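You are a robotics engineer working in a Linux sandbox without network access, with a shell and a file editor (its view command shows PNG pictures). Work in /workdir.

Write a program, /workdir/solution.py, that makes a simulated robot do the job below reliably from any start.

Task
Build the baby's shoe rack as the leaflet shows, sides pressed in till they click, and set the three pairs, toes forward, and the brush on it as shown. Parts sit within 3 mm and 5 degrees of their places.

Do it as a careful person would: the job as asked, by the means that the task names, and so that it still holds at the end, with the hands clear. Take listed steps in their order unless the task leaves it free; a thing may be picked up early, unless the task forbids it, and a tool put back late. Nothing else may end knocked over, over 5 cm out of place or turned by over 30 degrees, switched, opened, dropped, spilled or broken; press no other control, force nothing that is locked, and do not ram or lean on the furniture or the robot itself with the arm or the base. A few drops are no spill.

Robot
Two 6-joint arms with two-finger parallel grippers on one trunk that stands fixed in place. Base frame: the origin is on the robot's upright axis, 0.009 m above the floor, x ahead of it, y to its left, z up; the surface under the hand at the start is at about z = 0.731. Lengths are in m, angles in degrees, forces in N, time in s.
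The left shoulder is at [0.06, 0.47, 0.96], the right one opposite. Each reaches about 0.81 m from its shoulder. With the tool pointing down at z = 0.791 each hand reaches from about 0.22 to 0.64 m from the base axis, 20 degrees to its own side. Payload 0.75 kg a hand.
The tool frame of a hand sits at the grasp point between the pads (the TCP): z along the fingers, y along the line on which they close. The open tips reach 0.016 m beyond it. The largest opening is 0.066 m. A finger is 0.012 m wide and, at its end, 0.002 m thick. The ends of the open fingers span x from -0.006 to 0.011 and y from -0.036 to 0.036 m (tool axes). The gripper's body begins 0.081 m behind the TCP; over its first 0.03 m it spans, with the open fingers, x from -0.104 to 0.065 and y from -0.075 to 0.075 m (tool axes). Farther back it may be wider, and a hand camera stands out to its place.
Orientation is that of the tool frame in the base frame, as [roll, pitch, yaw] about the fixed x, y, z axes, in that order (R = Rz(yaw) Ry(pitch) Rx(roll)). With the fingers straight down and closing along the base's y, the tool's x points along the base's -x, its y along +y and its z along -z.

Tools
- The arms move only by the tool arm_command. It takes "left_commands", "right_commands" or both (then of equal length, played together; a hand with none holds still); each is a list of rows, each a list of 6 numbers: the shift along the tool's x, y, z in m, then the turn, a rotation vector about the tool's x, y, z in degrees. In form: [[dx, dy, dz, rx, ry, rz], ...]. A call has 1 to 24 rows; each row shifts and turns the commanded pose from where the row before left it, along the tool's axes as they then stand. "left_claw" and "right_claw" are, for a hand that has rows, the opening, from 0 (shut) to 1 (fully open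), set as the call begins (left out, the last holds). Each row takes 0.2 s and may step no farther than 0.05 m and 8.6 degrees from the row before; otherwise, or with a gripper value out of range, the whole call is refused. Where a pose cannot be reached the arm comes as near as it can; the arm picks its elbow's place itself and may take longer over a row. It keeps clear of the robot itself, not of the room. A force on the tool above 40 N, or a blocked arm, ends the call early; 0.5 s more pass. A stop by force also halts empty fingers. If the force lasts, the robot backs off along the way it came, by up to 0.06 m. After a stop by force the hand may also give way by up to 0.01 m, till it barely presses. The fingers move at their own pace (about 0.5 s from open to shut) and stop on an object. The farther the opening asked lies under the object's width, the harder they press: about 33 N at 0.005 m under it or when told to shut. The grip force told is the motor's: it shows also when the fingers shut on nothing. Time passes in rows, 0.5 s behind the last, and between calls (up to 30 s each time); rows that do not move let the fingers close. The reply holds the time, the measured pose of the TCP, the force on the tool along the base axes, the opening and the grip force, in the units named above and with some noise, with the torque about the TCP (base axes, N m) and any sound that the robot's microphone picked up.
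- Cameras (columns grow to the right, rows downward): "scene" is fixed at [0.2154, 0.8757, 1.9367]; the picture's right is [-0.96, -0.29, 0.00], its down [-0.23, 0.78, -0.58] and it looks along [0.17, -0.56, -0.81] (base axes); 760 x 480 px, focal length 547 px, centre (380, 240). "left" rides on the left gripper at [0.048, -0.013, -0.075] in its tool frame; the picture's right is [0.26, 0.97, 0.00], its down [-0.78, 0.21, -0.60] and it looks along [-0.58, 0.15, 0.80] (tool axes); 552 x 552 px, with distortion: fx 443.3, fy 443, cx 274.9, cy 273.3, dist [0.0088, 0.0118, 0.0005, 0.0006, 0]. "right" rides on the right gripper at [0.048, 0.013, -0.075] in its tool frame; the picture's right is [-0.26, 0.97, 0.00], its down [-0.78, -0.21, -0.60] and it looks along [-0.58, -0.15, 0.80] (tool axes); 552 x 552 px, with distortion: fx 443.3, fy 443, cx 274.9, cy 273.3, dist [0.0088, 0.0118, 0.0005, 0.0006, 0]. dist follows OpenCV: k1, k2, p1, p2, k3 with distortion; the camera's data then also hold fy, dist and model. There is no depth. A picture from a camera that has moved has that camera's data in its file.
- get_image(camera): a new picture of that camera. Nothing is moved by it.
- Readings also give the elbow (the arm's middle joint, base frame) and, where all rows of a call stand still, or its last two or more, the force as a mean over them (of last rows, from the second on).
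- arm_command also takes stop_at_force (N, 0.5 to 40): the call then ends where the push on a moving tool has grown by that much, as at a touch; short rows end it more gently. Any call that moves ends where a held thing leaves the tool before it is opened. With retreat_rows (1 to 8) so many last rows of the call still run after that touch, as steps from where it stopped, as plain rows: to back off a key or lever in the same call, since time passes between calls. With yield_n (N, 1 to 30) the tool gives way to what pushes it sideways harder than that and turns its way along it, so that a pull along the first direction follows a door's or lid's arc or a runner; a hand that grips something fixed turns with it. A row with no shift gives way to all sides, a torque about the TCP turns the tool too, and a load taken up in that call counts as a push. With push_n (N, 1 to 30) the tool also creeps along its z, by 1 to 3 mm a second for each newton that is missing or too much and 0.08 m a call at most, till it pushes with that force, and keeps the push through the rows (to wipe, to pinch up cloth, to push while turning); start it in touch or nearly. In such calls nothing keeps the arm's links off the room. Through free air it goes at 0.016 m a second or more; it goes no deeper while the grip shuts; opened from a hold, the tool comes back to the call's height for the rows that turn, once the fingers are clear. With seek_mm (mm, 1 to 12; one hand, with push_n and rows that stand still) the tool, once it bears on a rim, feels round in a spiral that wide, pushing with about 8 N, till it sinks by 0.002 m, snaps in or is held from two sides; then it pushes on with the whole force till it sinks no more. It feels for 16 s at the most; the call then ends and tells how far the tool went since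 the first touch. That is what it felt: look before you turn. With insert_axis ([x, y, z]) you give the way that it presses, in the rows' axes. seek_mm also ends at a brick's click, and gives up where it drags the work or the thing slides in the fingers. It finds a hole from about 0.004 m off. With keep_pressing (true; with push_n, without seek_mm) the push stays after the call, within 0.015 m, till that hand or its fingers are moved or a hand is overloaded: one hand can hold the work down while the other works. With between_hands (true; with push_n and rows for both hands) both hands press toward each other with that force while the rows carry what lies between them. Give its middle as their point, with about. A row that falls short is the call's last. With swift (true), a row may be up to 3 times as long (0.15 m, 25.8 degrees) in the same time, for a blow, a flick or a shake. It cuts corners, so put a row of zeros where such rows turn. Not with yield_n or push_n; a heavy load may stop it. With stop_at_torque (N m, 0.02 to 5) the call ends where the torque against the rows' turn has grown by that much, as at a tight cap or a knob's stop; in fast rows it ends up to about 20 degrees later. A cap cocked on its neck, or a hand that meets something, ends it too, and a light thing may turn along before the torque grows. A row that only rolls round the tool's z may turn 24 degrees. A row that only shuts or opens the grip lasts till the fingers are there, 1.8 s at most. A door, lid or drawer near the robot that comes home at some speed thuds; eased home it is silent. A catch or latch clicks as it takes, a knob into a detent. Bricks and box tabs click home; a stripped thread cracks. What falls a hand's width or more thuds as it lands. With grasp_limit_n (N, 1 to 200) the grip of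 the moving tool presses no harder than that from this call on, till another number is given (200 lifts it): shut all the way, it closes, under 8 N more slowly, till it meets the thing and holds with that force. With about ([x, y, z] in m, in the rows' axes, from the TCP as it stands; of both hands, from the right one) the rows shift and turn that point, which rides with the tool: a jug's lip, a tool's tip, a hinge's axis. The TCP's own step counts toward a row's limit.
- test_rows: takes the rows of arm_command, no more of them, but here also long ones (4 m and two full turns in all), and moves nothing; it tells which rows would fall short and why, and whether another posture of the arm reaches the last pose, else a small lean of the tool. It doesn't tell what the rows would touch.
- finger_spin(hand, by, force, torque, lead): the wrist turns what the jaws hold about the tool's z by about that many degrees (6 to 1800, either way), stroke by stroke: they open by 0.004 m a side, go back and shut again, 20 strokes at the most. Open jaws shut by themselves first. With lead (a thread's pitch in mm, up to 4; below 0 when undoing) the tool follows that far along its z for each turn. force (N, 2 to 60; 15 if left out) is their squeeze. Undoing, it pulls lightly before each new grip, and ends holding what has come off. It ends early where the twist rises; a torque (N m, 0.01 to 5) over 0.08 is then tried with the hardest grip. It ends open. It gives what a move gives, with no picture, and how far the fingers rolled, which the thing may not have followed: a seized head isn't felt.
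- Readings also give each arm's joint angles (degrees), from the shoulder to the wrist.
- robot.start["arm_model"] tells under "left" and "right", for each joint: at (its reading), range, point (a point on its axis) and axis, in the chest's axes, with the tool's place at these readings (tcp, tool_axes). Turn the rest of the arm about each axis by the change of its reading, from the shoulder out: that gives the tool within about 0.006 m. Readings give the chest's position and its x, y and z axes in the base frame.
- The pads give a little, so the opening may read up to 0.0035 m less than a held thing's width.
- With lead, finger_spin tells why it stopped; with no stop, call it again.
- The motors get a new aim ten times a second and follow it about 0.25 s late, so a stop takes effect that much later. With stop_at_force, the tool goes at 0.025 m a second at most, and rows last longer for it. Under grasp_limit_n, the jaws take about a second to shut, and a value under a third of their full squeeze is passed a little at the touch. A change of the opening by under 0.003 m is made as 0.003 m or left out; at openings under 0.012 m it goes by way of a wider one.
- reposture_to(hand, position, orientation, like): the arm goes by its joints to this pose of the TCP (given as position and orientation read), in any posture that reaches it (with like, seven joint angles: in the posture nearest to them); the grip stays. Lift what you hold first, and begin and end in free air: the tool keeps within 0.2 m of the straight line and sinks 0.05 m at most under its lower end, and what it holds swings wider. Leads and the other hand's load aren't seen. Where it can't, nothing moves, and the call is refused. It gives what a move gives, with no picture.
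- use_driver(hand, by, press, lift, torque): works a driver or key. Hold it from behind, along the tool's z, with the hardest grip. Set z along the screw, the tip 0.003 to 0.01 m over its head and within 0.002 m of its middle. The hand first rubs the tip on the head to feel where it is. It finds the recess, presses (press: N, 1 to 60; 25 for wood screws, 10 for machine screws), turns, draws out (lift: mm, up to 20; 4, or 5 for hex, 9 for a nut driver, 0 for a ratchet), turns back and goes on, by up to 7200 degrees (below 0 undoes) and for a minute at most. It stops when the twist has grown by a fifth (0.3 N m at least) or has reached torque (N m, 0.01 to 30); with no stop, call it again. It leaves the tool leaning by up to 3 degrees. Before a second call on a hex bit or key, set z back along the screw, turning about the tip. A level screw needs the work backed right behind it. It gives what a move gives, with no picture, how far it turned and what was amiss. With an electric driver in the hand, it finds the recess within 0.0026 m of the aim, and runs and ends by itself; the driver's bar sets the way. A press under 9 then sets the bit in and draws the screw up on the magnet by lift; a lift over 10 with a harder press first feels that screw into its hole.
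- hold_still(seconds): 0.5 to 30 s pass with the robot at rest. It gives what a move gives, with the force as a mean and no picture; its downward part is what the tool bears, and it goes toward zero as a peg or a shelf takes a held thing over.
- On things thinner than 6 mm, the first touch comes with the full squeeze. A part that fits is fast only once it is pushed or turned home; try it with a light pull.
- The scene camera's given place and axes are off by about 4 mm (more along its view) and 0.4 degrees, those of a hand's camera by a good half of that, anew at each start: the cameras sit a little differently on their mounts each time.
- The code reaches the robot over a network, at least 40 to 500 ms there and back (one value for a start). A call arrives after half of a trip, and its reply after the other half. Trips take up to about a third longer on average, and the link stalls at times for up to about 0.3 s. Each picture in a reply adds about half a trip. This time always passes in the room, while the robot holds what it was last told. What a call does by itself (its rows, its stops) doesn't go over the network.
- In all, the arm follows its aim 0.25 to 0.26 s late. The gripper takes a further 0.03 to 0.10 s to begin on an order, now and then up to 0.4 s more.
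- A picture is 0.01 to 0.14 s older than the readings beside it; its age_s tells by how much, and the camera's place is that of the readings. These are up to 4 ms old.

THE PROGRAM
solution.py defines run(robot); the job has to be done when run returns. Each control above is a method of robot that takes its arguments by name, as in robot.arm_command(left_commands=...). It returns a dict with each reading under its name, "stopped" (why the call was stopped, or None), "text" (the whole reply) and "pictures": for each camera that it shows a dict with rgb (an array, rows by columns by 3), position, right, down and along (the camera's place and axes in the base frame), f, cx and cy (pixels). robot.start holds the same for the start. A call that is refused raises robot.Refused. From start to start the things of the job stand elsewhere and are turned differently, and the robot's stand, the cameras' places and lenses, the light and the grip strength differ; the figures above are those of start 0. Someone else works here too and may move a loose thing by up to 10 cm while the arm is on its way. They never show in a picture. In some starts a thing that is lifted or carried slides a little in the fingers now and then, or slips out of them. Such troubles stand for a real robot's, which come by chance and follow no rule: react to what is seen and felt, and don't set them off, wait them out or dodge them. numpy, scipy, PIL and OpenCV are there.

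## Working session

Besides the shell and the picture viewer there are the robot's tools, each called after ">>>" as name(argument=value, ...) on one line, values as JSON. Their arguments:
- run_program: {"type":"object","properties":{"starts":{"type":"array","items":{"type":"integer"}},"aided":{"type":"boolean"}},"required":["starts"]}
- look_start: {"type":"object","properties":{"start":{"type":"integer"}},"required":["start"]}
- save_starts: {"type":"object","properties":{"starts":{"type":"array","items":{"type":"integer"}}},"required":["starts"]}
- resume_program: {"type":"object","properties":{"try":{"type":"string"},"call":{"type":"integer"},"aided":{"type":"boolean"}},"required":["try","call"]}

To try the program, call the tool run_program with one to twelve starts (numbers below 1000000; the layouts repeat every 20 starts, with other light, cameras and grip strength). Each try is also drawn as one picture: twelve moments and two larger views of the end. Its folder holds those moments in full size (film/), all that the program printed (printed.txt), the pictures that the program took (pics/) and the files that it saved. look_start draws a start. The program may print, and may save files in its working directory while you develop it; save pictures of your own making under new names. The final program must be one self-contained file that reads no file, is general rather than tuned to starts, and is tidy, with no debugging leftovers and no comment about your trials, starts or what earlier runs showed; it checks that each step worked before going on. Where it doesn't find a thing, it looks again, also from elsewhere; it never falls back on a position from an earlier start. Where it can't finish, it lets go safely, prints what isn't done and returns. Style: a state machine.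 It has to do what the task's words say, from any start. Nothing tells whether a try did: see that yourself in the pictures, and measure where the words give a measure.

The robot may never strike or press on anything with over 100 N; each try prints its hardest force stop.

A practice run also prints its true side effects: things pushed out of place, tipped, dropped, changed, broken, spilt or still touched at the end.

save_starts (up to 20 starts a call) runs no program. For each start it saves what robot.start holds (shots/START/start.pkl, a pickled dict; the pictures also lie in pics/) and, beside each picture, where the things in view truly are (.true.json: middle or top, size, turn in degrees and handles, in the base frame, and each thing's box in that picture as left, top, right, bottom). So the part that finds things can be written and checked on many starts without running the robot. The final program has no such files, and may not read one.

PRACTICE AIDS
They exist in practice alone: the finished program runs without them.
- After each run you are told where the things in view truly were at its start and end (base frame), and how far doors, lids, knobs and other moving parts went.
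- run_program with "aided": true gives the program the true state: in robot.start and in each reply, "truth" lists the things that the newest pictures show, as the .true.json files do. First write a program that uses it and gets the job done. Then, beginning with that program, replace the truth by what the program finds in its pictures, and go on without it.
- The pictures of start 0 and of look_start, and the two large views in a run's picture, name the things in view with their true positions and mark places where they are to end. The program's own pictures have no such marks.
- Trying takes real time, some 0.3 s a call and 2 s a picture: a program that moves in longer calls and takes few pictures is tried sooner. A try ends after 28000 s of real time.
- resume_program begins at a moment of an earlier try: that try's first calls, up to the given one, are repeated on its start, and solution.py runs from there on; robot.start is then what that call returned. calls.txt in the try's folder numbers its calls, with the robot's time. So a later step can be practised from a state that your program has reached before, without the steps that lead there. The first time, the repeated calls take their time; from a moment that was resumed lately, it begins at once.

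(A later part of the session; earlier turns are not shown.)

```bash
cd /workdir; cat src/50_arm.py src/60_room.py
```

```text
# -------------------------------------------------------------------- arms

JOINT_OFFSET = np.array([1.5, 0.6, 0.6, 3.5, 2.2, 3.5]) * DEG
JOINT_SLACK = np.array([0.02, 0.02, 0.02, 0.05, 0.05, 0.05]) * DEG
FRICTION = np.array([0.24, 0.58, 0.48, 0.16, 0.13, 0.25]) * DEG
SAG = np.array([0.0, 0.147, 0.172, 0.8, 0.6, 4.0]) * DEG
COMPLIANCE = np.array([1.3, 0.26, 0.27, 1.2, 1.0, 4.0]) * DEG
OPEN = 66.0

# Spheres (x, y, z, radius) round the gripper's body and its cameras, in the tool frame.
GRIPPER = np.array([*[(x, y, -93, 16) for x in (-17, 17) for y in (-63, -40, -15, 15, 40, 63)], (0, 0, -125, 42),
                    (0, 0, -165, 36), (0, 0, -200, 40), (50, -10, -84, 17), (50, 10, -84, 17),
                    (-78, 0, -112, 33), (-45, 0, -125, 22)], float)
FINGER_SKIN = np.vstack([np.linspace(FINGER_HULL[i], FINGER_HULL[i + 4], 11 if i < 4 else 3, endpoint=False)
                         for i in range(12)])


class Trouble(Exception):
    """A step did not work out."""


class Tool(Frame):
    """Where a hand truly is, given its joint readings and the estimated errors of its arm."""

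    def __init__(self, belief, base, hand):
        self.belief = belief
        self.shoulder = Frame(belief, base, shift(*SHOULDER[hand]), spread(3, 3, 2, 0.3, 0.3, 0.1))
        self.offset, self.slack = belief.add(JOINT_OFFSET), belief.add(JOINT_SLACK)
        self.q = np.zeros(6)

    @property
    def error(self):
        return self.belief.x[self.offset] + self.belief.x[self.slack]

    def frames(self, q):
        return self.shoulder.pose @ links(q + self.error)

    @property
    def pose(self):
        return self.frames(self.q)[6]

    def jacobian(self):
        frames = links(self.q + self.error)
        out = adjoint(inverse(frames[6])) @ self.shoulder.jacobian()
        out[:, self.offset] = out[:, self.slack] = np.kron(np.eye(2), frames[6, :3, :3].T) @ joint_jacobian(frames)
        return out

    def solver(self, leeway=0.0):
        """A function that gives the joint readings for a true pose, or None if out of range."""
        to_shoulder, error = inverse(self.shoulder.pose), self.error
        low, high = JOINT_LOW - 4 * leeway, JOINT_HIGH + leeway

        def solve(pose):
            q = solve_joints(to_shoulder @ pose)
            return q - error if q is not None and ((low < q - error) & (q - error < high)).all() else None
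        return solve


def read_pose(reply, hand):
    pose = shift(*1000 * np.array(reply[hand + "_position"]))
    pose[:3, :3] = Rotation.from_euler("xyz", reply[hand + "_orientation"], degrees=True).as_matrix()
    return pose


def picture_pose(picture):
    pose = shift(*1000 * np.array(picture["position"]))
    pose[:3, :3] = Rotation.from_matrix(np.transpose([picture[k] for k in ("right", "down", "along")])).as_matrix()
    return pose


class Arm:
    """Drives one arm by its joints, making up for their sag and friction."""

    def __init__(self, room, hand):
        self.room, self.hand = room, hand
        self.sign = 1 if hand == "left" else -1
        self.tool = Tool(room.belief, room.base, hand)
        self.fingers = Frame(room.belief, self.tool, np.eye(4), spread(0.15, 0.15, 0.2, 0.3, 0.3, 0.3))
        start = room.robot.start
        self.mount = inverse(read_pose(start, hand)) @ picture_pose(start["pictures"][hand])
        frame = Frame(room.belief, self.tool, self.mount, spread(2.5, 2.5, 3, 0.3, 0.3, 0.3))
        self.camera = Record(name=hand, frame=frame, palette=Palette(), arm=self, shots=0)
        self.camera.view = View(start["pictures"][hand], self.camera)
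        self.rest = np.array([13 + 27 * self.sign, -30, 135, 0, 60, 0]) * DEG
        self.held = None
        self.bias, self.way = np.zeros(6), np.zeros(6)
        self.read(start)
        self.target = self.aim = self.tool.q

    def read(self, reply):
        self.note_pose(read_pose(reply, self.hand))
        self.gap = 1000 * reply[self.hand + "_finger_gap"]
        self.force = np.array(reply.get(self.hand + "_mean force", reply[self.hand + "_contact_force"]))

    def note_pose(self, pose):
        q = solve_joints(shift(*-SHOULDER[self.hand]) @ pose)
        if q is not None:
            self.tool.q = q

    def reposture(self, q):
        """Goes to joint angles by the robot's own planner, which leaves the aim exactly known."""
        pose = shift(*SHOULDER[self.hand]) @ links(q)[6]
        like = np.insert(q * [-self.sign, 1, 1, -self.sign, 1, -self.sign], 2, 0) / DEG
        self.room.call("reposture_to", hand=self.hand, position=(pose[:3, 3] / 1000).tolist(), like=like.tolist(),
                       orientation=Rotation.from_matrix(pose[:3, :3]).as_euler("xyz", degrees=True).tolist())
        self.target = self.aim = q

    def send(self, aims, gap):
        """Plays a list of aims, one row each, or several where they lie far apart."""
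        path = [self.aim]
        for aim in aims:
            poses = [links(q)[6] for q in np.linspace(path[-1], aim, 5)]
            steps = np.array([to_twist(inverse(a) @ b) for a, b in zip(poses, poses[1:])])
            count = int(4 * max(norm(steps[:, :3]).max() / 44, norm(steps[:, 3:]).max() / (7.8 * DEG))) + 1
            path += list(np.linspace(path[-1], aim, count + 1)[1:])
        poses = [links(q)[6] for q in path]
        rows = [(to_twist(inverse(a) @ b) / spread(1000, 1000, 1000, 1, 1, 1)).tolist()
                for a, b in zip(poses, poses[1:])]
        claw = {} if gap is None else {self.hand + "_claw": float(np.clip(gap / OPEN, 0, 1))}
        for first in range(0, len(rows), 24):
            reply = self.room.call("arm_command", **{self.hand + "_commands": rows[first:first + 24]}, **claw)
            if reply["stopped"] or "out of reach" in reply["text"]:
                self.target = self.aim = self.tool.q
                self.room.unsynced.add(self)
                raise Trouble(f"the {self.hand} arm was stopped: {reply['stopped'] or 'out of reach'}")
        self.aim = path[-1]

    def follow(self, path, gap=None, push=0.0, pause=1):
        """Takes the joint readings along a path; `push` is a downward force, one or one a point."""
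        aims = []
        for q, force in zip(path, np.broadcast_to(push, len(path))):
            frames = links(q + self.tool.error)
            strain = -COMPLIANCE * joint_jacobian(frames)[2] * force / 1000
            self.way = np.clip(self.way + (q - self.target + strain) / (0.08 * DEG), -1, 1)
            load = MASS[self.held.shape.name] if self.held else 0.0
            aims.append(q + self.bias + FRICTION * self.way - SAG * gravity_torque(frames, load) + strain)
            self.target = q
        self.send(aims + aims[-1:] * pause, gap)

    def grip(self, gap, pause=3):
        self.send([self.aim] * pause, gap)

    def joints(self, pose):
        q = self.tool.solver(1.5 * DEG)(pose)
        if q is None:
            raise Trouble(f"the {self.hand} arm can't reach")
        return q

    def line(self, goal, step):
        """Joint readings along the straight line from the last target to a pose."""
        start = self.tool.frames(self.target)[6]
        twist = to_twist(inverse(start) @ goal)
        count = int(max(norm(twist[:3]), 150 * norm(twist[3:])) / step) + 1
        return [self.joints(start @ from_twist(twist * share)) for share in np.arange(1, count + 1) / count]

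    def glide(self, goal, step=8.0, **options):
        self.follow(self.line(goal, step), **options)

    def learn(self, rate):
        """In free air: puts a share of what the joints fell short by into the later aims."""
        self.bias = np.clip(self.bias + rate * (self.target - self.tool.q), -1.2 * DEG, 1.2 * DEG)

    def home_in(self, goal, points, tolerance, tries=6):
        """Comes down on a pose until the tool's `points` lie level with their places.

        Each joint makes a run-up from the same side every time, so its friction repeats.
        """
        q = self.joints(goal)
        back = self.joints(shift(z=10) @ goal) - q
        back = np.where(back < 0, -1, 1) * np.maximum(np.abs(back), 0.55 * DEG)
        for attempt in range(tries):
            self.follow([q + share * back for share in (1, 1, 1, 0.65, 0.35, 0.12, 0)], pause=2)
            miss = apply(self.tool.pose, points) - apply(goal, points)
            if norm(miss * [1, 1, 0.4]).max() < tolerance * (1 + 0.2 * attempt):
                break
            self.learn(max(0.45, 1 / (attempt + 1)))
        return miss

    def spheres(self, q):
        """Centres and radii of spheres round the gripper's body and the arm."""
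        frames = self.tool.frames(q)
        shoulder, elbow, wrist = frames[1:4, :3, 3]
        limbs = np.vstack([np.linspace(wrist, elbow, 8)[1:], np.linspace(elbow, shoulder, 6)[1:-1]])
        return np.vstack([apply(frames[6], GRIPPER[:, :3]), limbs]), np.r_[GRIPPER[:, 3], [36] * 6, [55] * 5]


MASS = {"side": 0.12, "slat": 0.04, "rail": 0.08, "shoe": 0.03, "brush": 0.03}


# -------------------------------------------------------------------- room

LYING = spread(1, 1, 0.01, 0.001, 0.001, 1)
# The robot's platform, arm bases and mast, and the bounds that the arms keep to, in the base frame.
FIXTURES = np.array([[-500, -640, 770, 171, 640, 832], [-80, 375, 832, 145, 565, 905],
                     [-80, -565, 832, 145, -375, 905], [-80, -40, 832, 40, 40, 2000],
                     [-900, -999, 0, 999, -665, 2000], [-900, 790, 0, 999, 999, 2000],
                     [890, -999, 0, 999, 999, 2000]], float)
TABLE_TOP = np.array([[-2000.0, -2000.0, -300.0, 2000.0, 2000.0, 0.0]])
MAP_CELL = 3.0
MAP = np.stack(np.meshgrid(np.arange(130, 880, MAP_CELL), np.arange(-690, 720, MAP_CELL)), -1)


def scatter(shape, cov):
    """The largest standard deviation of any of a shape's corners along any axis."""
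    motion = np.vstack([adjoint(shift(*-corner))[:3] for corner in corners(shape.bounds)])
    return np.sqrt(((motion @ cov) * motion).sum(1).max())


def skin(shape):
    """Points along the edges of a shape's solids."""
    return np.vstack([np.linspace(a, b, int(norm(a - b) / 14) + 2) for box in shape.solids
                      for a, b in itertools.combinations(corners(box), 2) if (a != b).sum() == 1])


class Obstacles:
    """Boxes in the world, given as (boxes, pose) pairs, and distances to them."""

    def __init__(self, bodies):
        frames = np.array([inverse(pose @ shift(*(box[:3] + box[3:]) / 2)) for boxes, pose in bodies for box in boxes])
        self.axes, self.origin = frames[:, :3, :3], frames[:, :3, 3:]
        self.half = np.array([(box[3:] - box[:3]) / 2 for boxes, _ in bodies for box in boxes])[:, :, None]

    def distance(self, points):
        excess = np.abs(self.axes @ points.T + self.origin) - self.half
        return (np.sqrt(np.square(np.maximum(excess, 0)).sum(1)) + np.minimum(excess.max(1), 0)).min(0)


class Part(Frame):
    """A thing on the table; `known` tells whether its pose can be trusted."""

    def __init__(self, belief, shape):
        super().__init__(belief, None, np.eye(4), np.zeros(6))
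        self.shape, self.known, self.slot = shape, False, None

    def settle(self, parent, local, sigma):
        self.put(parent, local, sigma)
        self.known = True

    def scatter(self, other=None):
        jacobian = self.relative(other)[1]
        return scatter(self.shape, jacobian @ self.belief.cov @ jacobian.T)


class Room:
    """The robot and all that is known about the things round it."""

    def __init__(self, robot):
        self.robot, self.belief = robot, Belief()
        self.base = Frame(self.belief, None, shift(z=-740), spread(0, 0, 10, 0, 0, 0))
        self.arms = [Arm(self, hand) for hand in HANDS]
        frame = Frame(self.belief, self.base, picture_pose(robot.start["pictures"]["scene"]),
                      spread(4, 4, 8, 0.4, 0.4, 0.4))
        self.scene = Record(name="scene", frame=frame, palette=Palette(), arm=None, shots=0)
        shapes = [PLINTH, HOLDER, LEAFLET, SIDE, SIDE, *[SLAT] * 6, RAIL, RAIL, *SHOES.values(), BRUSH]
        self.parts = [Part(self.belief, shape) for shape in shapes]
        self.plinth, self.holder, self.leaflet = self.parts[:3]
        self.unsynced, self.clicks = set(), 0
        self.random = np.random.default_rng(0)

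    def call(self, control, **arguments):
        reply = getattr(self.robot, control)(**arguments)
        self.clicks += "click" in reply["text"].lower()
        for arm in self.arms:
            arm.read(reply)
        return reply

    def other(self, arm):
        return self.arms[arm is self.arms[0]]

    def solids(self, without=()):
        return [(FIXTURES, self.base.pose)] + [(part.shape.solids, part.pose) for part in self.parts
                                               if part.known and part not in without]

    def obstacles(self, without=()):
        """All that is in the arms' way; things not found yet may stand anywhere on the table."""
        unknown = 105 if not self.holder.known else 0 if all(part.known for part in self.parts[3:]) else 35
        return Obstacles([(TABLE_TOP, shift(z=unknown))] + self.solids(without))

    def bodies(self, view, without=None):
        to_camera = inverse(view.pose)
        return [(part.shape, to_camera @ part.pose) for part in self.parts if part.known and part is not without]

    def hide_robot(self, view):
        """Blanks what the arms may cover in a view."""
        to_camera = inverse(view.pose)
        for arm in self.arms:
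            own = arm is view.camera.arm
            for finger in finger_points(FINGER_HULL, arm.gap):
                view.cover(view.clear, apply(to_camera @ arm.tool.pose, finger), 4 if own else 2)
            if not own:
                centres, radii = arm.spheres(arm.tool.q)
                for centre, radius in zip(apply(to_camera, centres), radii):
                    if centre[2] > radius:
                        view.cover(view.clear, centre + radius * BALL, 1)
        view.cover(view.clear, apply(to_camera @ self.base.pose, PLATFORM_SKIN), 1)

    def shoot(self, camera):
        """Takes a picture; a hand's camera is checked against its fingers."""
        picture = self.robot.get_image(camera=camera.name)["pictures"][camera.name]
        arm = camera.arm
        if arm:
            arm.note_pose(picture_pose(picture) @ inverse(arm.mount))
            self.belief.fade(arm.tool.slack, JOINT_SLACK, 0.5)
        view = View(picture, camera)
        camera.shots, camera.view = camera.shots + 1, view
        if arm and camera.shots <= 8 and arm.gap > 30:
            pose, jacobian = arm.fingers.relative(camera.frame)
            fit = fit_shape(view, FingerShape(arm.gap), pose, jacobian @ self.belief.cov @ jacobian.T, [])
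            if fit and fit.share > 0.6:
                self.belief.fuse(jacobian, fit.information, fit.pull)
        view.pose = camera.frame.pose
        self.hide_robot(view)
        return view

    def match(self, view, part, widen=None):
        """Fits a part to a view and takes the result in if it is convincing.

        With `widen`, the part is allowed to have moved by that much.
        """
        pose, jacobian = part.relative(view.camera.frame)
        if not view.shows(apply(pose, corners(part.shape.bounds))):
            return None
        cov = jacobian @ self.belief.cov @ jacobian.T + (0 if widen is None else covariance(widen, part.local))
        fit = fit_shape(view, part.shape, pose, cov, self.bodies(view, part))
        if fit:
            needed = np.interp(scatter(part.shape, cov), [1.5, 4, 12, 30], [6, 14, 26, 45])
            fit.good = fit.share > 0.62 and fit.count * fit.share > needed and fit.surprise < 5
            fit.absent = fit.share < 0.5 and fit.count > 25
            if fit.good:
                if widen is not None:
                    part.blur(widen)
                self.belief.fuse(jacobian, fit.information, fit.pull)
                view.pose = view.camera.frame.pose
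                view.learn_colours(fit)
        return fit

    def observe(self, camera):
        """Takes a picture and brings all that it shows up to date."""
        view = self.shoot(camera)
        for part in sorted(self.parts, key=lambda p: (p is not self.plinth, p.known and p.scatter(camera.frame))):
            if part.known and part is not self.leaflet:
                loose = part.parent is None and part is not self.plinth
                fit = self.match(view, part, LYING * [0.3, 0.3, 1, 1, 1, 0.2] if loose else None)
                if fit and not fit.good and fit.count > 25 and part.parent is None:
                    fit = self.match(view, part, LYING * [5, 5, 1, 1, 1, 2])
                view.fits[part] = fit
        return view

    def sight(self, view, plane):
        """How well a view shows points that no known thing covers; 1 is from 300 mm straight above."""
        mask = view.clear.copy()
        for shape, pose in self.bodies(view):
            for box in shape.solids:
                if apply(view.pose @ pose, corners(box))[:, 2].max() > plane[0, 0, 2] - 8:
                    view.cover(mask, apply(pose, corners(box)), 0)
        points = apply(inverse(view.pose), plane)
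        seen = sample(mask, view.pixels(points), cv2.INTER_NEAREST) * (points[..., 2] > 50)
        return seen * (300 * (view.pose[2, 3] - plane[..., 2]) / np.square(points).sum(2)) ** 2

    def paint_map(self, views, paints, height):
        """For each cell of a level plane: how much it looks like the paints, and whether it was seen."""
        total, weights = np.zeros(MAP.shape[:2], np.float32), np.zeros(MAP.shape[:2], np.float32)
        plane = np.dstack([MAP, np.full(MAP.shape[:2], height)])
        for view in views:
            points = apply(inverse(view.pose), plane)
            weight = self.sight(view, plane)
            total += weight * sample(view.chance(paints), view.pixels(points))
            weights += weight
        return total / np.maximum(weights, 1e-9), np.float32(weights > 0)

    def candidates(self, views, shape, rest, count):
        """Poses at which a shape, resting in the pose `rest` but anywhere, fits the colours best."""
        box = apply(rest, corners(shape.bounds))
        half, middle = np.ptp(box, axis=0)[:2] / 2, box.mean(0)
        shoe = shape.name == "shoe"
        height = 25 if shape is FULL_HOLDER else box[:, 2].max() - (9 if shoe else 3)
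        paint, seen = self.paint_map(views, list(set(shape.paints) - {DARK}), height)
        span = MAP_CELL * np.arange(-int(norm(half) / MAP_CELL) - 7, int(norm(half) / MAP_CELL) + 8)
        offsets = np.stack(np.meshgrid(span, span), -1)
        yaws = np.arange(0, 180, 4 if half.max() > 80 else 10) * DEG
        scores = []
        for yaw in yaws:
            excess = np.abs(offsets @ turn(2, yaw)[:2, :2]) - half
            inside = excess.max(2) < (-3 if shoe else 0)
            kernel = 2.0 * inside / inside.sum()
            for axis in (0, 1):
                rim = (excess[..., axis] > 5) & (excess[..., axis] < 16) & (excess[..., 1 - axis] < 0)
                kernel -= 0.7 * rim / rim.sum()
            scores.append(cv2.filter2D(paint - 0.25 * seen, -1, np.float32(kernel), borderType=cv2.BORDER_CONSTANT))
        best, which = np.max(scores, 0), np.argmax(scores, 0)
        poses = []
        while len(poses) < count and best.max() > 0.55:
            cell = np.unravel_index(best.argmax(), best.shape)
            spot = shift(*MAP[cell]) @ turn(2, yaws[which[cell]])
            best[(np.abs((MAP - MAP[cell]) @ spot[:2, :2]) < half * 0.7 + 6).all(2)] = 0
            poses.append([spot @ turn(2, flip) @ shift(*-middle[:2]) @ rest for flip in (0, np.pi)])
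        return poses

    def appraise(self, views, shape, pose, sigma):
        """Fits a supposed part to the views that show it best, and rates the outcome."""
        cov, rating = covariance(sigma, pose), np.zeros(3)
        middle = apply(pose, corners(shape.bounds).mean(0))
        views = [view for view in views if view.shows(apply(inverse(view.pose) @ pose, corners(shape.bounds)))]

        def worth(view):
            pixels = view.pixels(apply(inverse(view.pose) @ pose, skin(shape)))
            return sample(view.clear, pixels, cv2.INTER_NEAREST).mean() ** 2 / norm(view.pose[:3, 3] - middle)

        for view in sorted(views, key=worth, reverse=True)[:3]:
            fit = fit_shape(view, shape, inverse(view.pose) @ pose, cov, self.bodies(view))
            if fit:
                rating += fit.count * np.array([1, fit.share, fit.quality])
                if fit.share < 0.4 and fit.count > 25:
                    break
                pose = pose @ from_twist(fit.twist)
                cov = np.linalg.solve(np.eye(6) + cov @ fit.information, cov) + covariance(0.4 * LYING, pose)
        count = max(rating[0], 1e-6)
        return Record(shape=shape, pose=pose, share=rating[1] / count, quality=rating[2] / count,
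                      good=rating[1] > max(0.66 * count, 25), scatter=scatter(shape, cov))

    def discover(self, views, parts, rests=(np.eye(4),), sigma=LYING * [5, 5, 1, 1, 1, 3]):
        """Looks in the views for unknown parts that are all of one kind."""
        shape = parts[0].shape
        variants = [SHOES[shape.paint, curve] for curve in (1, -1)] if shape.name == "shoe" else [shape]
        turns = 2 if shape.name in ("shoe", "plinth", "side", "full holder") else 1
        finds = [max((self.appraise(views, variant, pose, sigma) for variant in variants for pose in pair[:turns]),
                     key=lambda find: find.quality)
                 for rest in rests for pair in self.candidates(views, shape, rest, 2 * len(parts) + 2)]
        parts = list(parts)
        for find in sorted(finds, key=lambda find: -find.quality):
            core = apply(find.pose, (skin(shape) + corners(shape.bounds).mean(0)) / 2)
            if parts and find.good and Obstacles(self.solids()).distance(core).min() > 0:
                part = parts.pop()
                part.shape = find.shape
                part.settle(None, find.pose, LYING * [1 + find.scatter, 1 + find.scatter, 1, 1, 1, 1.5])

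    def discover_leaflet(self, view):
        """Finds the leaflet's stand, which faces the robot from the back of the table."""
        finds = [self.appraise([view], LEAFLET, shift(x, y) @ turn(2, -90 * DEG) @ turn(0, -30 * DEG),
                               spread(30, 30, 3, 0.5, 0.5, 5))
                 for x in range(620, 820, 60) for y in range(-200, 300, 70)]
        find = max(finds, key=lambda find: find.quality * find.good)
        if find.good:
            self.leaflet.settle(None, find.pose, LYING)


PLATFORM_SKIN = skin(Record(solids=FIXTURES[:1]))
BALL = unit(np.array([point for point in itertools.product((-1, 0, 1), repeat=3) if any(point)], float)) * 1.05
```

```bash
cd /workdir; cat src/70_motion.py src/75_plan.py
```

```text
# ------------------------------------------------------- moving and looking

def clearance(arm, q, gap, obstacles, load=None):
    """The free room round the fingers and their load, and that round the rest of the arm."""
    points = np.vstack([*finger_points(FINGER_SKIN, gap), *([] if load is None else [load])])
    centres, radii = arm.spheres(q)
    distance = obstacles.distance(np.vstack([centres, apply(arm.tool.frames(q)[6], points)]))
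    return distance[len(radii):].min(), (distance[:len(radii)] - radii).min()


def leeway_of(arm):
    """A function that tells the least free room of an arm in a posture, as things stand now."""
    obstacles, other = arm.room.obstacles([arm.held]), arm.room.other(arm)
    load = apply(arm.held.local, skin(arm.held.shape)) if arm.held else None

    def bulk(which, q):
        centres, radii = which.spheres(q)
        return np.vstack([centres, apply(which.tool.frames(q)[6], [0, 0, -30])]), np.append(radii, 58)

    their_centres, their_radii = bulk(other, other.tool.q)

    def leeway(q):
        centres, radii = bulk(arm, q)
        between = (norm(centres[:, None] - their_centres) - radii[:, None] - their_radii).min()
        return min(*clearance(arm, q, arm.gap if arm.held else OPEN, obstacles, load), between - 15)
    return leeway


def raised(arm, q, level, retreat):
    """The posture `q` with the tool lifted to a level and drawn in, farther than asked if need be."""
    pose, solve = arm.tool.frames(q)[6], arm.tool.solver(DEG)
    inward = unit((SHOULDER[arm.hand] - pose[:3, 3]) * [1, 1, 0])
    for draw in range(retreat, retreat + 121, 15) if pose[2, 3] < level or retreat else ():
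        lifted = solve(shift(*draw * inward + max(level - pose[2, 3], 0) * UP) @ pose)
        if lifted is not None and np.abs(lifted - q).max() < 80 * DEG:
            return lifted
    return q


def route(arm, goal):
    """The lowest free way, up, over and down, to a posture; None if there is none."""
    leeway, start = leeway_of(arm), arm.target
    ends = [(arm.tool.frames(q)[6, :3, 3], leeway(q)) for q in (start, goal)]

    def free(q):
        spot = arm.tool.frames(q)[6, :3, 3]
        return leeway(q) > min(20, *(room - 2 + 0.15 * norm(spot - end) for end, room in ends))

    for retreat, level in itertools.product((0, 100, 220) if ends[1][1] > 0 else (), (0, 100, 140, 180, 230, 280, 340)):
        stops = [start, raised(arm, start, level, retreat), raised(arm, goal, level, retreat), goal]
        if all(free(q) for a, b in zip(stops, stops[1:])
               for q in np.linspace(a, b, int(norm((b - a) * [600, 600, 400, 200, 250, 140]) / 22) + 2)[1:]):
            return [b for a, b in zip(stops, stops[1:]) if b is not a for _ in range(2)] or [goal]
    return None


def travel(arm, goal):
    path, other = route(arm, goal), arm.room.other(arm)
    if path is None and not other.held and other.target is not other.rest and goal is not arm.rest:
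        travel(other, other.rest)
        path = route(arm, goal)
    if path is None:
        raise Trouble(f"no free way for the {arm.hand} arm")
    arm.follow(path, None if arm.held else OPEN)


def vantages(arm, targets, distances, count, lowest=35):
    """Yields free postures that aim the hand's camera at one of the targets, with what it would see.

    While one is being looked at, the arm is supposed to be in it.
    """
    random, solve, leeway = arm.room.random, arm.tool.solver(), leeway_of(arm)
    to_tool, postures = inverse(arm.camera.frame.local), []
    for _ in range(60 * count):
        azimuth, roll = random.uniform(-np.pi, np.pi, 2)
        q = solve(shift(*targets[random.integers(len(targets))]) @ turn(2, azimuth)
                  @ turn(1, random.uniform(90 + lowest, 175) * DEG) @ turn(2, roll)
                  @ shift(z=-random.uniform(*distances)) @ turn(0, random.uniform(-20, 4) * DEG) @ to_tool)
        if q is not None and abs(q[3]) < 100 * DEG and q[4] > 18 * DEG and -95 * DEG < q[0] * arm.sign < 40 * DEG:
            postures.append(q)
            if len(postures) == 2 * count:
                break
    now, view = arm.tool.q, copy.copy(arm.camera.view)
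    try:
        for q in itertools.islice((q for q in postures if leeway(q) > 30), count):
            arm.tool.q = q
            view.follow_camera()
            arm.room.hide_robot(view)
            yield q, view
    finally:
        arm.tool.q = now


def foresee(room, view, parts):
    """The belief as it would be after these parts were found in a view."""
    belief = copy.deepcopy(room.belief)
    for part in parts:
        pose, jacobian = part.relative(view.camera.frame)
        if view.shows(apply(pose, corners(part.shape.bounds))):
            edges = expected_edges(view, part.shape, pose, room.bodies(view, part))
            if plainness(edges).sum() > 18:
                information = edges.motion.T * plainness(edges) @ edges.motion / (0.4 + 0.01 * len(edges.pixel))
                belief.fuse(jacobian, softening(information) @ information, np.zeros(6))
    return belief


def look_from_best(options):
    """Takes a picture from the best of (score, arm, posture)."""
    for _, arm, q in sorted(options, key=lambda option: 0.05 * norm(option[2] - option[1].target) - option[0]):
        if route(arm, q):
            travel(arm, q)
            return arm.room.observe(arm.camera)
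    raise Trouble("no place to look from")


def calibrate(arm):
    """Looks at the plinth from many sides, which tells the errors of the arm and its camera."""
    room, views = arm.room, []
    for _ in range(14):
        reach = 0 if len(views) < 2 else 70
        targets = apply(room.plinth.pose, corners([-reach, -reach, 16, reach, reach, 16]))
        options = []
        for q, view in vantages(arm, targets, (340, 430) if len(views) < 2 else (270, 380), 25, 50):
            if arm.tool.pose[2, 3] > 170:
                pose, jacobian = room.plinth.relative(arm.camera.frame)
                seen = plainness(expected_edges(view, PLINTH, pose, [])).sum()
                news = np.linalg.slogdet(jacobian @ room.belief.cov @ jacobian.T + np.diag(np.square(2 * MODEL_ERROR)))
                options.append((min(seen, 100) / 8 + (news[1] if views else 0), arm, q))
        view = look_from_best(options)
        if view.fits[room.plinth] and view.fits[room.plinth].good:
            views.append(view)
        if len(views) == 7:
            return views
    raise Trouble(f"the {arm.hand} camera doesn't find the plinth")


def sweep(room, views, wanted, most, level=15):
    """Adds views until the wanted cells of the map have been seen well enough."""
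    plane = np.dstack([MAP, np.full(MAP.shape[:2], level)])[::5, ::5]
    lack = np.maximum(0.5 * wanted[::5, ::5] - sum(room.sight(view, plane) for view in views), 0)
    for _ in range(most):
        if not (lack > 0.2).any():
            break
        options = [(np.minimum(room.sight(view, plane), lack).sum() / 20, arm, q) for arm in room.arms if not arm.held
                   for q, view in vantages(arm, plane[lack > 0.2], (290, 420), 25, 50)
                   if arm.tool.pose[2, 3] > 170 and arm.tool.pose[0, 3] < 640]
        if not options or max(option[0] for option in options) < 0.25:
            break
        views.append(look_from_best(options))
        lack = np.maximum(lack - room.sight(views[-1], plane), 0)
    return views


def inspect(room, part, tolerance, reference=None, arms=None, most=4):
    """Looks at a part until its pose is known well enough; False if it isn't seen where it should be."""
    size = norm(np.ptp(corners(part.shape.bounds), axis=0))
    targets = apply(part.pose, (skin(part.shape) + 2 * corners(part.shape.bounds).mean(0)) / 3)
    seen = misses = 0
    for _ in range(most):
        jacobian, options = part.relative(reference)[1], []
        for arm in arms or [arm for arm in room.arms if not arm.held]:
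            for q, view in vantages(arm, targets, (130 + size / 5, 260 + size / 3), 14, 25):
                belief = foresee(room, view, {part: 0, room.plinth: 0})
                options.append((-np.log(max(scatter(part.shape, jacobian @ belief.cov @ jacobian.T), 0.7 * tolerance)),
                                arm, q))
        fit = look_from_best(options).fits[part]
        seen, misses = seen + bool(fit and fit.good), misses + bool(fit and fit.absent)
        if misses > seen + 1 or seen > misses and part.scatter(reference) < tolerance:
            break
    return seen > misses


# ---------------------------------------------------------------- planning

APPROACH = 60.0
TIER = GROOVE_FLOOR + np.array(STEP_HEIGHT)


class Slot:
    """A place on the plinth; `depth` is how far a part is guided on its way down into it."""

    def __init__(self, shape, x, y, z, depth=0.0):
        self.shape, self.depth = shape, depth
        turns = (0, np.pi) if shape in (SLAT, RAIL, BRUSH) else (0,)
        self.poses = [shift(x, y, z) @ turn(2, angle) for angle in turns]


def bar_slots(shape, notches):
    return [Slot(shape, 0, NOTCH_Y[notch], TIER[notch // 4] - 16, 16) for notch in notches]


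def pair_slots(paint, x, y, z):
    return [Slot(SHOES[paint, curve], x - 24 * curve, y, z) for curve in (1, -1)]


STEPS = [[Slot(SIDE, x, 0, GROOVE_FLOOR, PLINTH_TOP - GROOVE_FLOOR) for x in (-GROOVE_X, GROOVE_X)],
         bar_slots(SLAT, (0, 1, 2, 4, 5, 6)),
         bar_slots(RAIL, (3, 7)),
         pair_slots(RED, -50, -76.5, TIER[0]) + pair_slots(YELLOW, 50, -76.5, TIER[0]),
         pair_slots(TEAL, -50, 53.5, TIER[1]) + [Slot(BRUSH, 50, 52, TIER[1])]]


def grasps_of(yaw, width, contacts, rolls=(0,)):
    """Ways to hold a part, handiest first; a contact is (x, y, z, cost) of the fingertips' middle."""
    grasps = [Record(width=width, cost=contact[3] + (lean / 30) ** 2 + abs(roll) / 8,
                     tool=shift(*contact[:3]) @ turn(2, (yaw + flip) * DEG) @ turn(0, roll * DEG)
                     @ turn(1, (180 + lean) * DEG) @ shift(*-FINGERTIP))
              for contact in contacts for flip in (0, 180) for roll in rolls for lean in range(-50, 51, 10)]
    return sorted(grasps, key=lambda grasp: grasp.cost)


GRASPS = {"side": grasps_of(90, 10, [(0, 34, 72, 0), (0, 16, 72, 1), (0, 55, 72, 1.5)]),
          "slat": grasps_of(0, 16, [(0, 0, 7, 0), (-30, 0, 7, 1.5), (30, 0, 7, 1.5)]),
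          "rail": grasps_of(0, 16, [(0, 0, 22, 0), (-25, 0, 22, 1.5), (25, 0, 22, 1.5)], (0, -8, 8)),
          "shoe": grasps_of(90, 28.5, [(0, 12, 11, 0), (0, 27, 11, 1)]),
          "brush": grasps_of(90, 22, [(0, 0, 18, 0), (0, -20, 18, 1), (0, 20, 18, 1)])}


def stance(arm, pose, grasp, obstacles):
    """What it costs an arm to take or leave a part in a pose, and how far to open; None if it can't."""
    tool, solve = pose @ grasp.tool, arm.tool.solver()
    low, high = solve(tool), solve(shift(z=APPROACH) @ tool)
    if low is None or high is None or np.abs(high - low).max() > 45 * DEG:
        return None
    fingers, body = clearance(arm, low, grasp.width + 4, obstacles)
    if fingers < 1.5 or body < 4:
        return None
    body = min(body, *clearance(arm, high, OPEN, obstacles))
    if body < 4:
        return None
    margin, play = max((min(play, 4, 1.3 * clearance(arm, low, grasp.width + 2 * play, obstacles)[0]), play)
                       for play in (2, 3, 4.5, 7))
    strain = max(0, 45 - high[2] / DEG, 45 - low[2] / DEG) / 20 + max(0, 25 - min(low[4], high[4]) / DEG) / 15
    return Record(arm=arm, grasp=grasp, pose=pose, gap=grasp.width + 2 * play,
                  cost=grasp.cost / 2 + 0.6 * (4 - margin) + max(0, 20 - body) / 10 + strain)


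def stances(arms, poses, grasps, obstacles):
    found = (stance(arm, pose, grasp, obstacles) for arm in arms for pose in poses for grasp in grasps)
    return sorted(filter(None, found), key=lambda option: option.cost)


def best_pair(firsts, poses, obstacles, limit=np.inf):
    """The cheapest (cost, first, second) that joins a stance to one with the same hold in one of the poses."""
    best = (limit, None, None)
    for first in firsts:
        for pose in poses if first.cost + first.grasp.cost / 2 < best[0] else ():
            second = stance(first.arm, pose, first.grasp, obstacles)
            if second and first.cost + second.cost < best[0]:
                best = (first.cost + second.cost, first, second)
    return best


def resting_spots(room, part):
    """Yields free places where a part can wait for another hold: on the plinth, a tier or the table."""
    filled = sum(other.slot is not None for other in room.parts)
    plinth, uniform = room.plinth.pose, room.random.uniform
    others = Obstacles(room.solids([part]))
    outline = skin(part.shape)
    outline[:, 2] = np.maximum(outline[:, 2], 14)
    for attempt in range(1500):
        flip = turn(2, np.pi * room.random.integers(2))
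        if attempt % 3 == 0 and filled < 2:
            pose = plinth @ shift(uniform(-50, 50), 0, PLINTH_TOP) @ turn(2, uniform(-90, 90) * DEG) @ flip
            room_needed = 12
        elif attempt % 3 == 0 and filled >= 10:
            y, z = ((-80, TIER[0]), (50, TIER[1]))[attempt % 2]
            pose, room_needed = plinth @ shift(uniform(-85, 85), y, z) @ turn(2, uniform(-35, 35) * DEG) @ flip, 3
        else:
            pose = shift(uniform(plinth[0, 3] - 90, 680), uniform(-450, 450)) @ turn(2, uniform(0, np.pi)) @ flip
            room_needed = 12 if apply(pose, outline)[:, 0].min() > plinth[0, 3] - 135 else np.inf
        if others.distance(apply(pose, outline)).min() > room_needed:
            yield pose


def plan_move(room, part, slot):
    """The next move that brings a part to a slot, or to a spot from which it can be brought there."""
    obstacles, grasps = room.obstacles([part]), GRASPS[part.shape.name]
    goals = [room.plinth.pose @ pose for pose in slot.poses]
    takes = stances(room.arms, [part.pose], grasps, obstacles)
    cost, take, leave = best_pair(takes, goals, obstacles)
    move = Record(part=part, slot=slot, cost=cost, take=take, leave=leave)
    if takes and cost > DETOUR:
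        leaves = stances(room.arms, goals, grasps, obstacles)
        for spot in itertools.islice(resting_spots(room, part), 150 if leaves else 0):
            there, take, leave = best_pair(takes[:40], [spot], obstacles, move.cost - DETOUR)
            if take:
                onward, final, _ = best_pair(leaves[:40], [spot], obstacles, move.cost - DETOUR - there)
                if final:
                    move = Record(part=part, slot=None, cost=there + onward + DETOUR, take=take, leave=leave)
    return move


DETOUR = 3.5
```

```bash
cd /workdir; cat src/80_skills.py src/90_job.py; cat dev/harness.py dev/run_dev.py dev/mk.sh dev/ed.py; cat dev/lib.py
```

```text
# ------------------------------------------------------------------ skills

def rise(arm, height=APPROACH):
    """Goes straight up, as far as the arm can."""
    start, solve = arm.tool.frames(arm.target)[6], arm.tool.solver(DEG)
    path = [solve(shift(z=z) @ start) for z in height * np.array([0.04, 0.12, 0.25, 0.45, 0.7, 1])]
    arm.follow([arm.target] + [q for q in path if q is not None])


def check_hold(arm, grasp):
    if abs(arm.gap - grasp.width + 1) > 5:
        raise Trouble(f"the {arm.hand} hand doesn't hold the {arm.held.shape.name}")


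def take(part, how):
    """From above a part: comes down round it and shuts the fingers on it."""
    arm, tool = how.arm, part.pose @ how.grasp.tool
    over = apply(part.pose, corners(part.shape.bounds))[:, 2].max() - apply(tool, FINGERTIP)[2] + 10
    arm.glide(shift(z=over) @ tool, 15, gap=how.gap)
    miss = arm.home_in(shift(z=over) @ tool, corners([-15, 0, 16, 20, 0, 16]), 0.6)
    arm.glide(tool, 6, pause=2)
    note("take", part.shape.name, "hover miss", miss[0], "at grasp", fmt(to_twist(inverse(tool) @ arm.tool.pose)), arm.force)
    part.attach(arm.tool)
    part.blur(spread(0.5, 1.5, 0.5, 1.5, 1, 1.5))
    arm.held, part.slot = part, None
    arm.grip(0, 4)
    note("closed", arm.gap, fmt(to_twist(inverse(tool) @ arm.tool.pose)), arm.force)
    check_hold(arm, how.grasp)


def hold_over(arm, pose, height, tolerance):
    """Brings the held part right above a pose."""
    part = arm.held
    tool = shift(z=height) @ pose @ inverse(part.local)
    arm.glide(tool, 15, pause=0)
    return arm.home_in(tool, apply(part.local, corners(part.shape.bounds * [0.85, 0.95, 0, 0.85, 0.95, 0])), tolerance)


def lower(arm, pose, enough):
    """Lowers the held part to a pose, feeling round for the way in where it catches."""
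    part, radius = arm.held, 0.0
    tool = pose @ inverse(part.local)

    def height():
        return apply(arm.tool.pose, FINGERTIP)[2] - apply(tool, FINGERTIP)[2]

    while height() > enough:
        before = height()
        level = max(before - 5.5, -1.5)
        if radius > 3.1:
            return False
        if radius:
            phases = np.linspace(0, 3 * np.pi, 16)
            swing = radius * np.sin(phases / 3) ** 0.4 * np.array([np.cos(phases), np.sin(phases)])
            arm.follow([arm.joints(shift(x, y, level) @ tool) for x, y in swing.T], pause=2)
        else:
            arm.glide(shift(z=level) @ tool, 2.5, pause=2)
        note("lower", radius, level, "h", height(), fmt(to_twist(inverse(pose) @ part.pose)), arm.force)
        radius = 0.0 if height() < before - 1.5 else radius + 0.75
    return True


def press(arm):
    """Pushes straight down, harder and harder, until something clicks."""
    room, clicks = arm.room, arm.room.clicks
    force, q = 10, arm.tool.q
    for _ in range(12):
        arm.follow([q] * 2, push=force, pause=2)
        note("press", force, arm.force, fmt(to_twist(inverse(room.plinth.pose) @ arm.held.pose)), np.degrees(arm.aim - arm.tool.q))
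        if room.clicks > clicks or arm.force[2] > 35:
            break
        force += min(8, 37 - arm.force[2])
    arm.follow([arm.tool.q], pause=2)
    return room.clicks > clicks


def let_go(arm, gap, parent):
    part = arm.held
    part.attach(parent)
    part.blur(spread(1, 1, 1.5, 2, 2, 1))
    arm.follow([arm.tool.q], pause=1)
    arm.held = None
    arm.grip(gap, 4)
    rise(arm)


# --------------------------------------------------------------------- job

WORK_AREA = (MAP[..., 0] > 195) & (MAP[..., 0] < 770) & (np.abs(MAP[..., 1] - 10) < 550)


class Job:
    """The state machine: each state is a method that returns the name of the next one."""

    def __init__(self, robot):
        self.room = Room(robot)
        self.views, self.move = [], None

    def start(self):
        for arm in self.room.arms:
            arm.reposture(arm.rest)
        self.overview = self.room.shoot(self.room.scene)
        return "find_plinth"

    def find_plinth(self):
        room, views = self.room, []
        room.discover([self.overview], [room.plinth], sigma=LYING * [8, 8, 1, 1, 1, 3])
        while not room.plinth.known and len(views) < 12:
            sweep(room, views, norm(MAP - [420, 30]) < 150 + 30 * len(views), 1)
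            room.discover(views[-1:], [room.plinth], sigma=spread(20, 20, 20, 4, 4, 5))
        if not room.plinth.known:
            raise Trouble("the plinth isn't to be seen")
        pose, doubt = room.plinth.pose, 30 if views else 15
        note("plinth", len(views), pose[:3, 3], heading(pose) / DEG)
        room.plinth.settle(None, shift(*pose[:2, 3]) @ turn(2, heading(pose)), np.zeros(6))
        room.base.blur(spread(doubt, doubt, 0, 0, 0, doubt / 8))
        return "calibrate"

    def calibrate(self):
        room = self.room
        self.views = [view for arm in room.arms for view in calibrate(arm)[2:]]
        room.match(self.overview, room.plinth)
        self.overview.pose = room.scene.frame.pose
        room.discover_leaflet(self.overview)
        note("leaflet", room.leaflet.known, room.leaflet.pose[:3, 3])
        return "survey"

    def survey(self):
        room = self.room
        views, self.views = sweep(room, self.views, WORK_AREA, 12), []
        if not room.holder.known:
            room.holder.shape = FULL_HOLDER
            room.discover(views, [room.holder])
            room.holder.shape = HOLDER
            for side, x in zip(room.parts[3:5], (-HOLDER_X, HOLDER_X)) if room.holder.known else ():
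                side.settle(room.holder, shift(x, 0, HOLDER_FLOOR), spread(0.4, 0.6, 0.5, 0.05, 1, 0.1))
        missing = [part for part in room.parts[5:] if not part.known]
        for _, group in itertools.groupby(missing, lambda part: (part.shape.name, part.shape.paint)):
            room.discover(views, list(group))
        note("missing", [i for i, p in enumerate(room.parts) if not p.known])
        return "choose" if all(part.known for part in room.parts[3:]) else "survey"

    def choose(self):
        room = self.room
        filled = [part.slot for part in room.parts]
        slots = next(filter(None, ([slot for slot in step if slot not in filled] for step in STEPS)), None)
        if not slots:
            return "finish"
        loose = [part for part in room.parts if not part.slot and any(slot.shape is part.shape for slot in slots)]
        middle = np.mean([part.pose[:3, 3] for part in loose], 0)
        self.slot = max(slots, key=lambda slot: norm((room.plinth.pose @ slot.poses[0])[:3, 3] - middle))
        moves = [plan_move(room, part, self.slot) for part in loose if part.shape is self.slot.shape]
        self.move = min(moves, key=lambda move: move.cost)
        if not self.move.take:
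            raise Trouble(f"no way to move the {self.slot.shape.name}")
        return "pick"

    def pick(self):
        room, part, how = self.room, self.move.part, self.move.take
        arm = how.arm
        if not inspect(room, part, 0.5, arms=[arm], most=2):
            raise Trouble(f"the {part.shape.name} isn't where it was")
        travel(arm, arm.joints(shift(z=APPROACH) @ part.pose @ how.grasp.tool))
        fit = room.observe(arm.camera).fits[part]
        if fit and fit.absent:
            raise Trouble(f"the {part.shape.name} isn't where it was")
        take(part, how)
        return "carry"

    def carry(self):
        room, part, how = self.room, self.move.part, self.move.leave
        arm = how.arm
        rise(arm)
        travel(arm, arm.joints(shift(z=APPROACH) @ how.pose @ how.grasp.tool))
        check_hold(arm, how.grasp)
        return "place"

    def place(self):
        room, part, how, slot = self.room, self.move.part, self.move.leave, self.move.slot
        arm, depth = how.arm, slot.depth if slot else 0
        arm.glide(shift(z=depth + 14) @ how.pose @ how.grasp.tool, 15)
        part.blur(spread(1, 0.1, 1, 0.2, 1.5, 0.2))
        seen = inspect(room, part, 0.42, room.plinth, most=3)
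        note("in hand", seen, fmt(to_twist(how.grasp.tool @ part.local)), part.scatter(room.plinth))
        miss = hold_over(arm, how.pose, depth + 3, 0.35)
        room.observe(room.other(arm).camera)
        note("over", miss[[0, -1]], fmt(to_twist(inverse(how.pose) @ part.pose)))
        pressed = slot and part.shape is SIDE
        if not lower(arm, how.pose, 6 if pressed else 1):
            raise Trouble(f"the {part.shape.name} doesn't go in")
        if pressed:
            press(arm)
        let_go(arm, how.gap, room.plinth)
        part.slot = slot
        return "check"

    def check(self):
        room, part, how = self.room, self.move.part, self.move.leave
        room.observe(how.arm.camera)
        room.observe(room.other(how.arm).camera)
        note("PLACED", part.shape.name, fmt(to_twist(inverse(how.pose) @ part.pose)), part.scatter(room.plinth))
        return "choose"

    def finish(self):
        for arm in self.room.arms:
            travel(arm, arm.rest)


def run(robot):
    job, state = Job(robot), "start"
    while state:
        state = getattr(job, state)()


# ---- development harness
import pickle, time, traceback, os, re
np.set_printoptions(suppress=True, linewidth=200, precision=2)
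def fmt(x): return np.r_[x[:3], np.degrees(x[3:])].round(2)
class Recorder:
    def __init__(s, robot):
        s.robot, s.start, s.Refused, s.log, s.base, s.t = robot, robot.start, robot.Refused, [], 0, 0
    def __getattr__(s, name):
        def call(**k):
            r = getattr(s.robot, name)(**k); s.t = r.get('t', s.t)
            s.log.append((name, k, {**r, 'pictures': {c: {a: b for a, b in p.items() if a != 'rgb'} for c, p in r['pictures'].items()}}))
            extra = {a: b for a, b in r.items() if not a.startswith(('left_', 'right_', 'chest', 'left joints', 'right joints')) and a not in ('t', 'text', 'pictures', 'truth') and b}
            if extra: note('EXTRA', extra)
            return r
        return call
REC = [None]
def note(*a):
    r = REC[0]
    if r: open('notes.txt', 'a').write(f'[{r.base + len(r.log)}] ' + re.sub(' +', ' ', ' '.join(f'{x:.2f}' if isinstance(x, float) else str(x).replace('\n', '') for x in a)) + '\n')
    else: print(*a)
def wrap(cls, name, after):
    f = getattr(cls, name)
    def g(*a, **k):
        r = f(*a, **k); after(r, *a, **k); return r
    setattr(cls, name, g)
def _obs(view, room, camera, *a, **k):
    im = np.uint8(view.rgb[:, :, ::-1] * (0.75 + 0.25 * view.clear[..., None])).copy(); s = ''
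    for p, f in view.fits.items():
        if f:
            if f.count > 5: s += f' {p.shape.name[:2]}{room.parts.index(p)}{"" if f.good else "!"}:{f.share:.2f}/{f.count:.0f}/{f.surprise:.1f}'
            for q, h in zip(f.edges.pixel, f.hit): cv2.circle(im, (int(q[0] + .5), int(q[1] + .5)), 1, (255, 0, 0) if h else (0, 0, 255), -1)
    note('  view', camera.name[0], s)
    if REC[0]: cv2.imwrite(f'v{REC[0].base + len(REC[0].log):04d}.jpg', im, [1, 88])
wrap(Room, 'observe', _obs)
View.__getstate__ = lambda s: {**s.__dict__, 'rgb': np.uint8(s.rgb), 'chances': None, 'fits': {}} if PICKLING else s.__dict__
PICKLING = False
class Pick(pickle.Pickler):
    def persistent_id(s, o):
        if isinstance(o, Recorder): return 'robot'
        if isinstance(o, Slot): return [f'STEPS[{i}][{j}]' for i, s in enumerate(STEPS) for j, q in enumerate(s) if q is o][0]
        if isinstance(o, ShoeShape): return f'SHOES[{o.paint},{o.curve}]'
        if isinstance(o, BoxShape): return [k for k, v in globals().items() if v is o][0]
        if isinstance(o, type) and globals().get(o.__name__) is o and o.__name__ != 'Rotation': return o.__name__
def save_job(job, name):
    global PICKLING
    PICKLING = True
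    with open(name, 'wb') as f: Pick(f).dump(job)
    PICKLING = False
def load_job(name, robot):
    class U(pickle.Unpickler):
        def persistent_load(s, k): return robot if k == 'robot' else eval(k)
    return U(open(name, 'rb')).load()
def run(robot):
    rec = REC[0] = Recorder(robot)
    try:
        if RESUME:
            job, state = load_job('/workdir/runs/' + RESUME, rec), "choose"
            rec.base = int(RESUME[-8:-4])
        else: job, state = Job(rec), "start"
        n = 0
        while state:
            if state == "choose":
                save_job(job, f'job{rec.base + len(rec.log):04d}.pkl'); n += 1
                if n > MOVES: break
            state = getattr(job, state)()
            note('==', state, time.process_time(), *([job.move.part.shape.name, job.room.parts.index(job.move.part), job.move.take.arm.hand, 'lean', round(np.degrees(np.arccos(-job.move.take.grasp.tool[2, 2]))), 'cost', job.move.cost, bool(job.move.slot)] if state == 'pick' else []))
    except Exception: print(traceback.format_exc()[-300:]); note(traceback.format_exc())
    finally:
        pickle.dump(rec.log, open('log.pkl', 'wb'))
#!/bin/bash
# mk.sh MOVES [RESUME] [runner]
cd /workdir; (cat src/*.py dev/harness.py; echo "MOVES=${1:-99}; RESUME='$2'"; cat dev/${3:-run_dev}.py) > solution.py; python3 -c "import solution"; date
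def sub(f,a,b):
    f=[g for g in __import__('glob').glob('/workdir/src/*.py') if f in g][0] if '/' not in f else '/workdir/'+f
    s=open(f).read();assert s.count(a)==1,(f,a,s.count(a));open(f,'w').write(s.replace(a,b))
import glob,pickle,time,sys
for f in sorted(glob.glob('/workdir/src/*.py'))+['/workdir/dev/harness.py']: exec(compile(open(f).read(),f,'exec'))
np.set_printoptions(suppress=True,linewidth=170,precision=3)
def fmt(x): return np.r_[x[:3],np.degrees(x[3:])].round(2)
def campose(p):
    M=shift(*np.array(p['position'])*1000);M[:3,:3]=Rotation.from_matrix(np.array([p['right'],p['down'],p['along']]).T).as_matrix();return M
def toolpose(r,h):
    M=shift(*np.array(r[h+'_position'])*1000);M[:3,:3]=Rotation.from_euler('xyz',r[h+'_orientation'],degrees=True).as_matrix();return M
def drawfit(im,f,sc=1):
    for p,h in zip(f.edges.pixel,f.hit): cv2.circle(im,(int((p[0]+.5)*sc),int((p[1]+.5)*sc)),1,(255,0,0) if h else (0,0,255),-1)
def tile(ims,cols,out='/tmp/a.png',sc=1):
    H=max(i.shape[0] for i in ims);W=max(i.shape[1] for i in ims)
    ims=[np.pad(i,((0,H-i.shape[0]),(0,W-i.shape[1]),(0,0))) for i in ims]
    while len(ims)%cols: ims.append(np.zeros_like(ims[0]))
    cv2.imwrite(out,cv2.resize(np.vstack([np.hstack(ims[i:i+cols]) for i in range(0,len(ims),cols)]),None,fx=sc,fy=sc,interpolation=cv2.INTER_AREA))
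class Replay:
    class Refused(Exception): pass
    def __init__(s,run):
        import json
        s.d=f'/workdir/runs/{run}';s.L=pickle.load(open(s.d+'/log.pkl','rb'));s.i=0;fs=sorted(glob.glob(s.d+'/pics/*.png'),key=lambda f:int(f.split('/')[-1].split('_')[0]))[3:];s.f={}
        for i,(n,k,r) in enumerate(s.L):
            if r['pictures']: s.f[i]=fs.pop(0)
        s.start=pickle.load(open(s.d+'/start.pkl' if os.path.exists(s.d+'/start.pkl') else f'/workdir/shots/{run.split("start")[1]}/start.pkl','rb'))
    def __getattr__(s,name):
        def call(**k):
            n,kk,r=s.L[s.i];assert n==name,(s.i,n,name)
            r={**r,'pictures':{c:{**p,'rgb':cv2.imread(s.f[s.i])[:,:,::-1]} for c,p in r['pictures'].items()}}
            s.i+=1;return r
        return call
import json
def truth(n):
    T={}
    for c in ['scene','left','right']:
        for t in json.load(open(f'/workdir/shots/{n%20}/pics/000_{c}.true.json'))['things']: T[(t['name'],tuple(t['centre']))]=t
    return list(T.values())
def mosaic(R,views,z=0,cell=2.5,parts=True):
    P=np.stack(np.broadcast_arrays(np.arange(1050,100,-cell)[:,None],np.arange(800,-750,-cell)[None],float(z)),-1);tot=0;W=1e-12
    for v in views:
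        p=apply(inverse(v.pose),P);px=v.pixels(p);w=(sample(v.clear,px,cv2.INTER_NEAREST)*(p[...,2]>50)*(300*v.pose[2,3]/np.square(p).sum(2))**6)[...,None];tot=tot+w*sample(v.rgb,px);W=W+w
    im=np.uint8(tot/W)[:,:,::-1].copy();f=lambda q:np.int32(np.c_[(800-q[:,1])/cell,(1050-q[:,0])/cell])
    for p in R.parts:
        if p.known and parts: cv2.polylines(im,[cv2.convexHull(f(apply(p.pose,corners(p.shape.bounds))))],True,(255,0,255))
    for x in range(200,1001,100):
        for y in range(-700,801,100): cv2.circle(im,tuple(f(apply(R.base.pose,[[x,y,0]]))[0].tolist()),1,(0,255,255) if y else (0,0,255),-1)
    return im
```

```bash
cd /workdir; ls runs/012_start6 runs/012_start6/film; cat runs/012_start6/printed.txt | head -20; python3 - <<'E'
import pickle
L=pickle.load(open('/workdir/runs/012_start6/log.pkl','rb'))
for i,(n,k,r) in enumerate(L):
    if 'heard' in r: print(i+102, r['text'])
E
```

```text
runs/012_start6:
calls.txt
film
film.png
job0101.pkl
log.pkl
notes.txt
pics
printed.txt
solution.py
v0103.jpg
v0107.jpg
v0120.jpg
v0122.jpg
v0130.jpg

runs/012_start6/film:
00_0s.png
01_17s.png
02_44s.png
03_63s.png
04_84s.png
05_105s.png
06_143s.png
07_169s.png
08_206s.png
09_243s.png
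10_309s.png
11_352s.png
d
    raise Trouble(f"the {self.hand} arm was stopped: {reply['stopped'] or 'out of reach'}")
<run_path>.Trouble: the left arm was stopped: stopped in row 2 (left hand): the force on the tool passed its limit at 43 N (the readings are from after the stop); the commanded pose is now the measured one

135 t: 340.1
left_position: [0.4662, 0.1325, 0.8368]
left_orientation: [179.0, -12.7, -171.2]
left_contact_force: [-0.2, -1.8, 26.0]
left_mean force: [-0.66, -1.85, 25.09]
left_moment: [-0.09, 0.04, 0.01]
left_finger_gap: 0.0092
left_finger_force: 33.2
left_joint angles: [36.6, 50.6, 0.0, 53.4, 8.4, 85.8, 43.9]
left_elbow: [0.2772, 0.3088, 1.1041]
right_position: [0.3218, 0.1087, 0.9504]
right_orientation: [146.8, 17.9, 154.5]
right_contact_force: [0.0, 0.1, -0.1]
right_mean force: [-0.18, -0.26, 0.78]
right_moment: [-0.06, 0.0, 0.0]
right_finger_gap: 0.0659
right_finger_force: 0.0
right_joint angles: [71.5, 38.5, 0.0, 60.7, -24.6, 50.7, 102.2]
right_elbow: [0.1341, -0.249, 1.1579]
left joints allow a turn about the tool's z of: [220.0, -130.0]
chest position: [-0.0002, -0.0002, 0.9601]
chest axes: [[1.0, 0.0, 0.0003], [0.0, 1.0, 0.0002], [-0.0003, -0.0002, 1.0]]
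heard: snap
```

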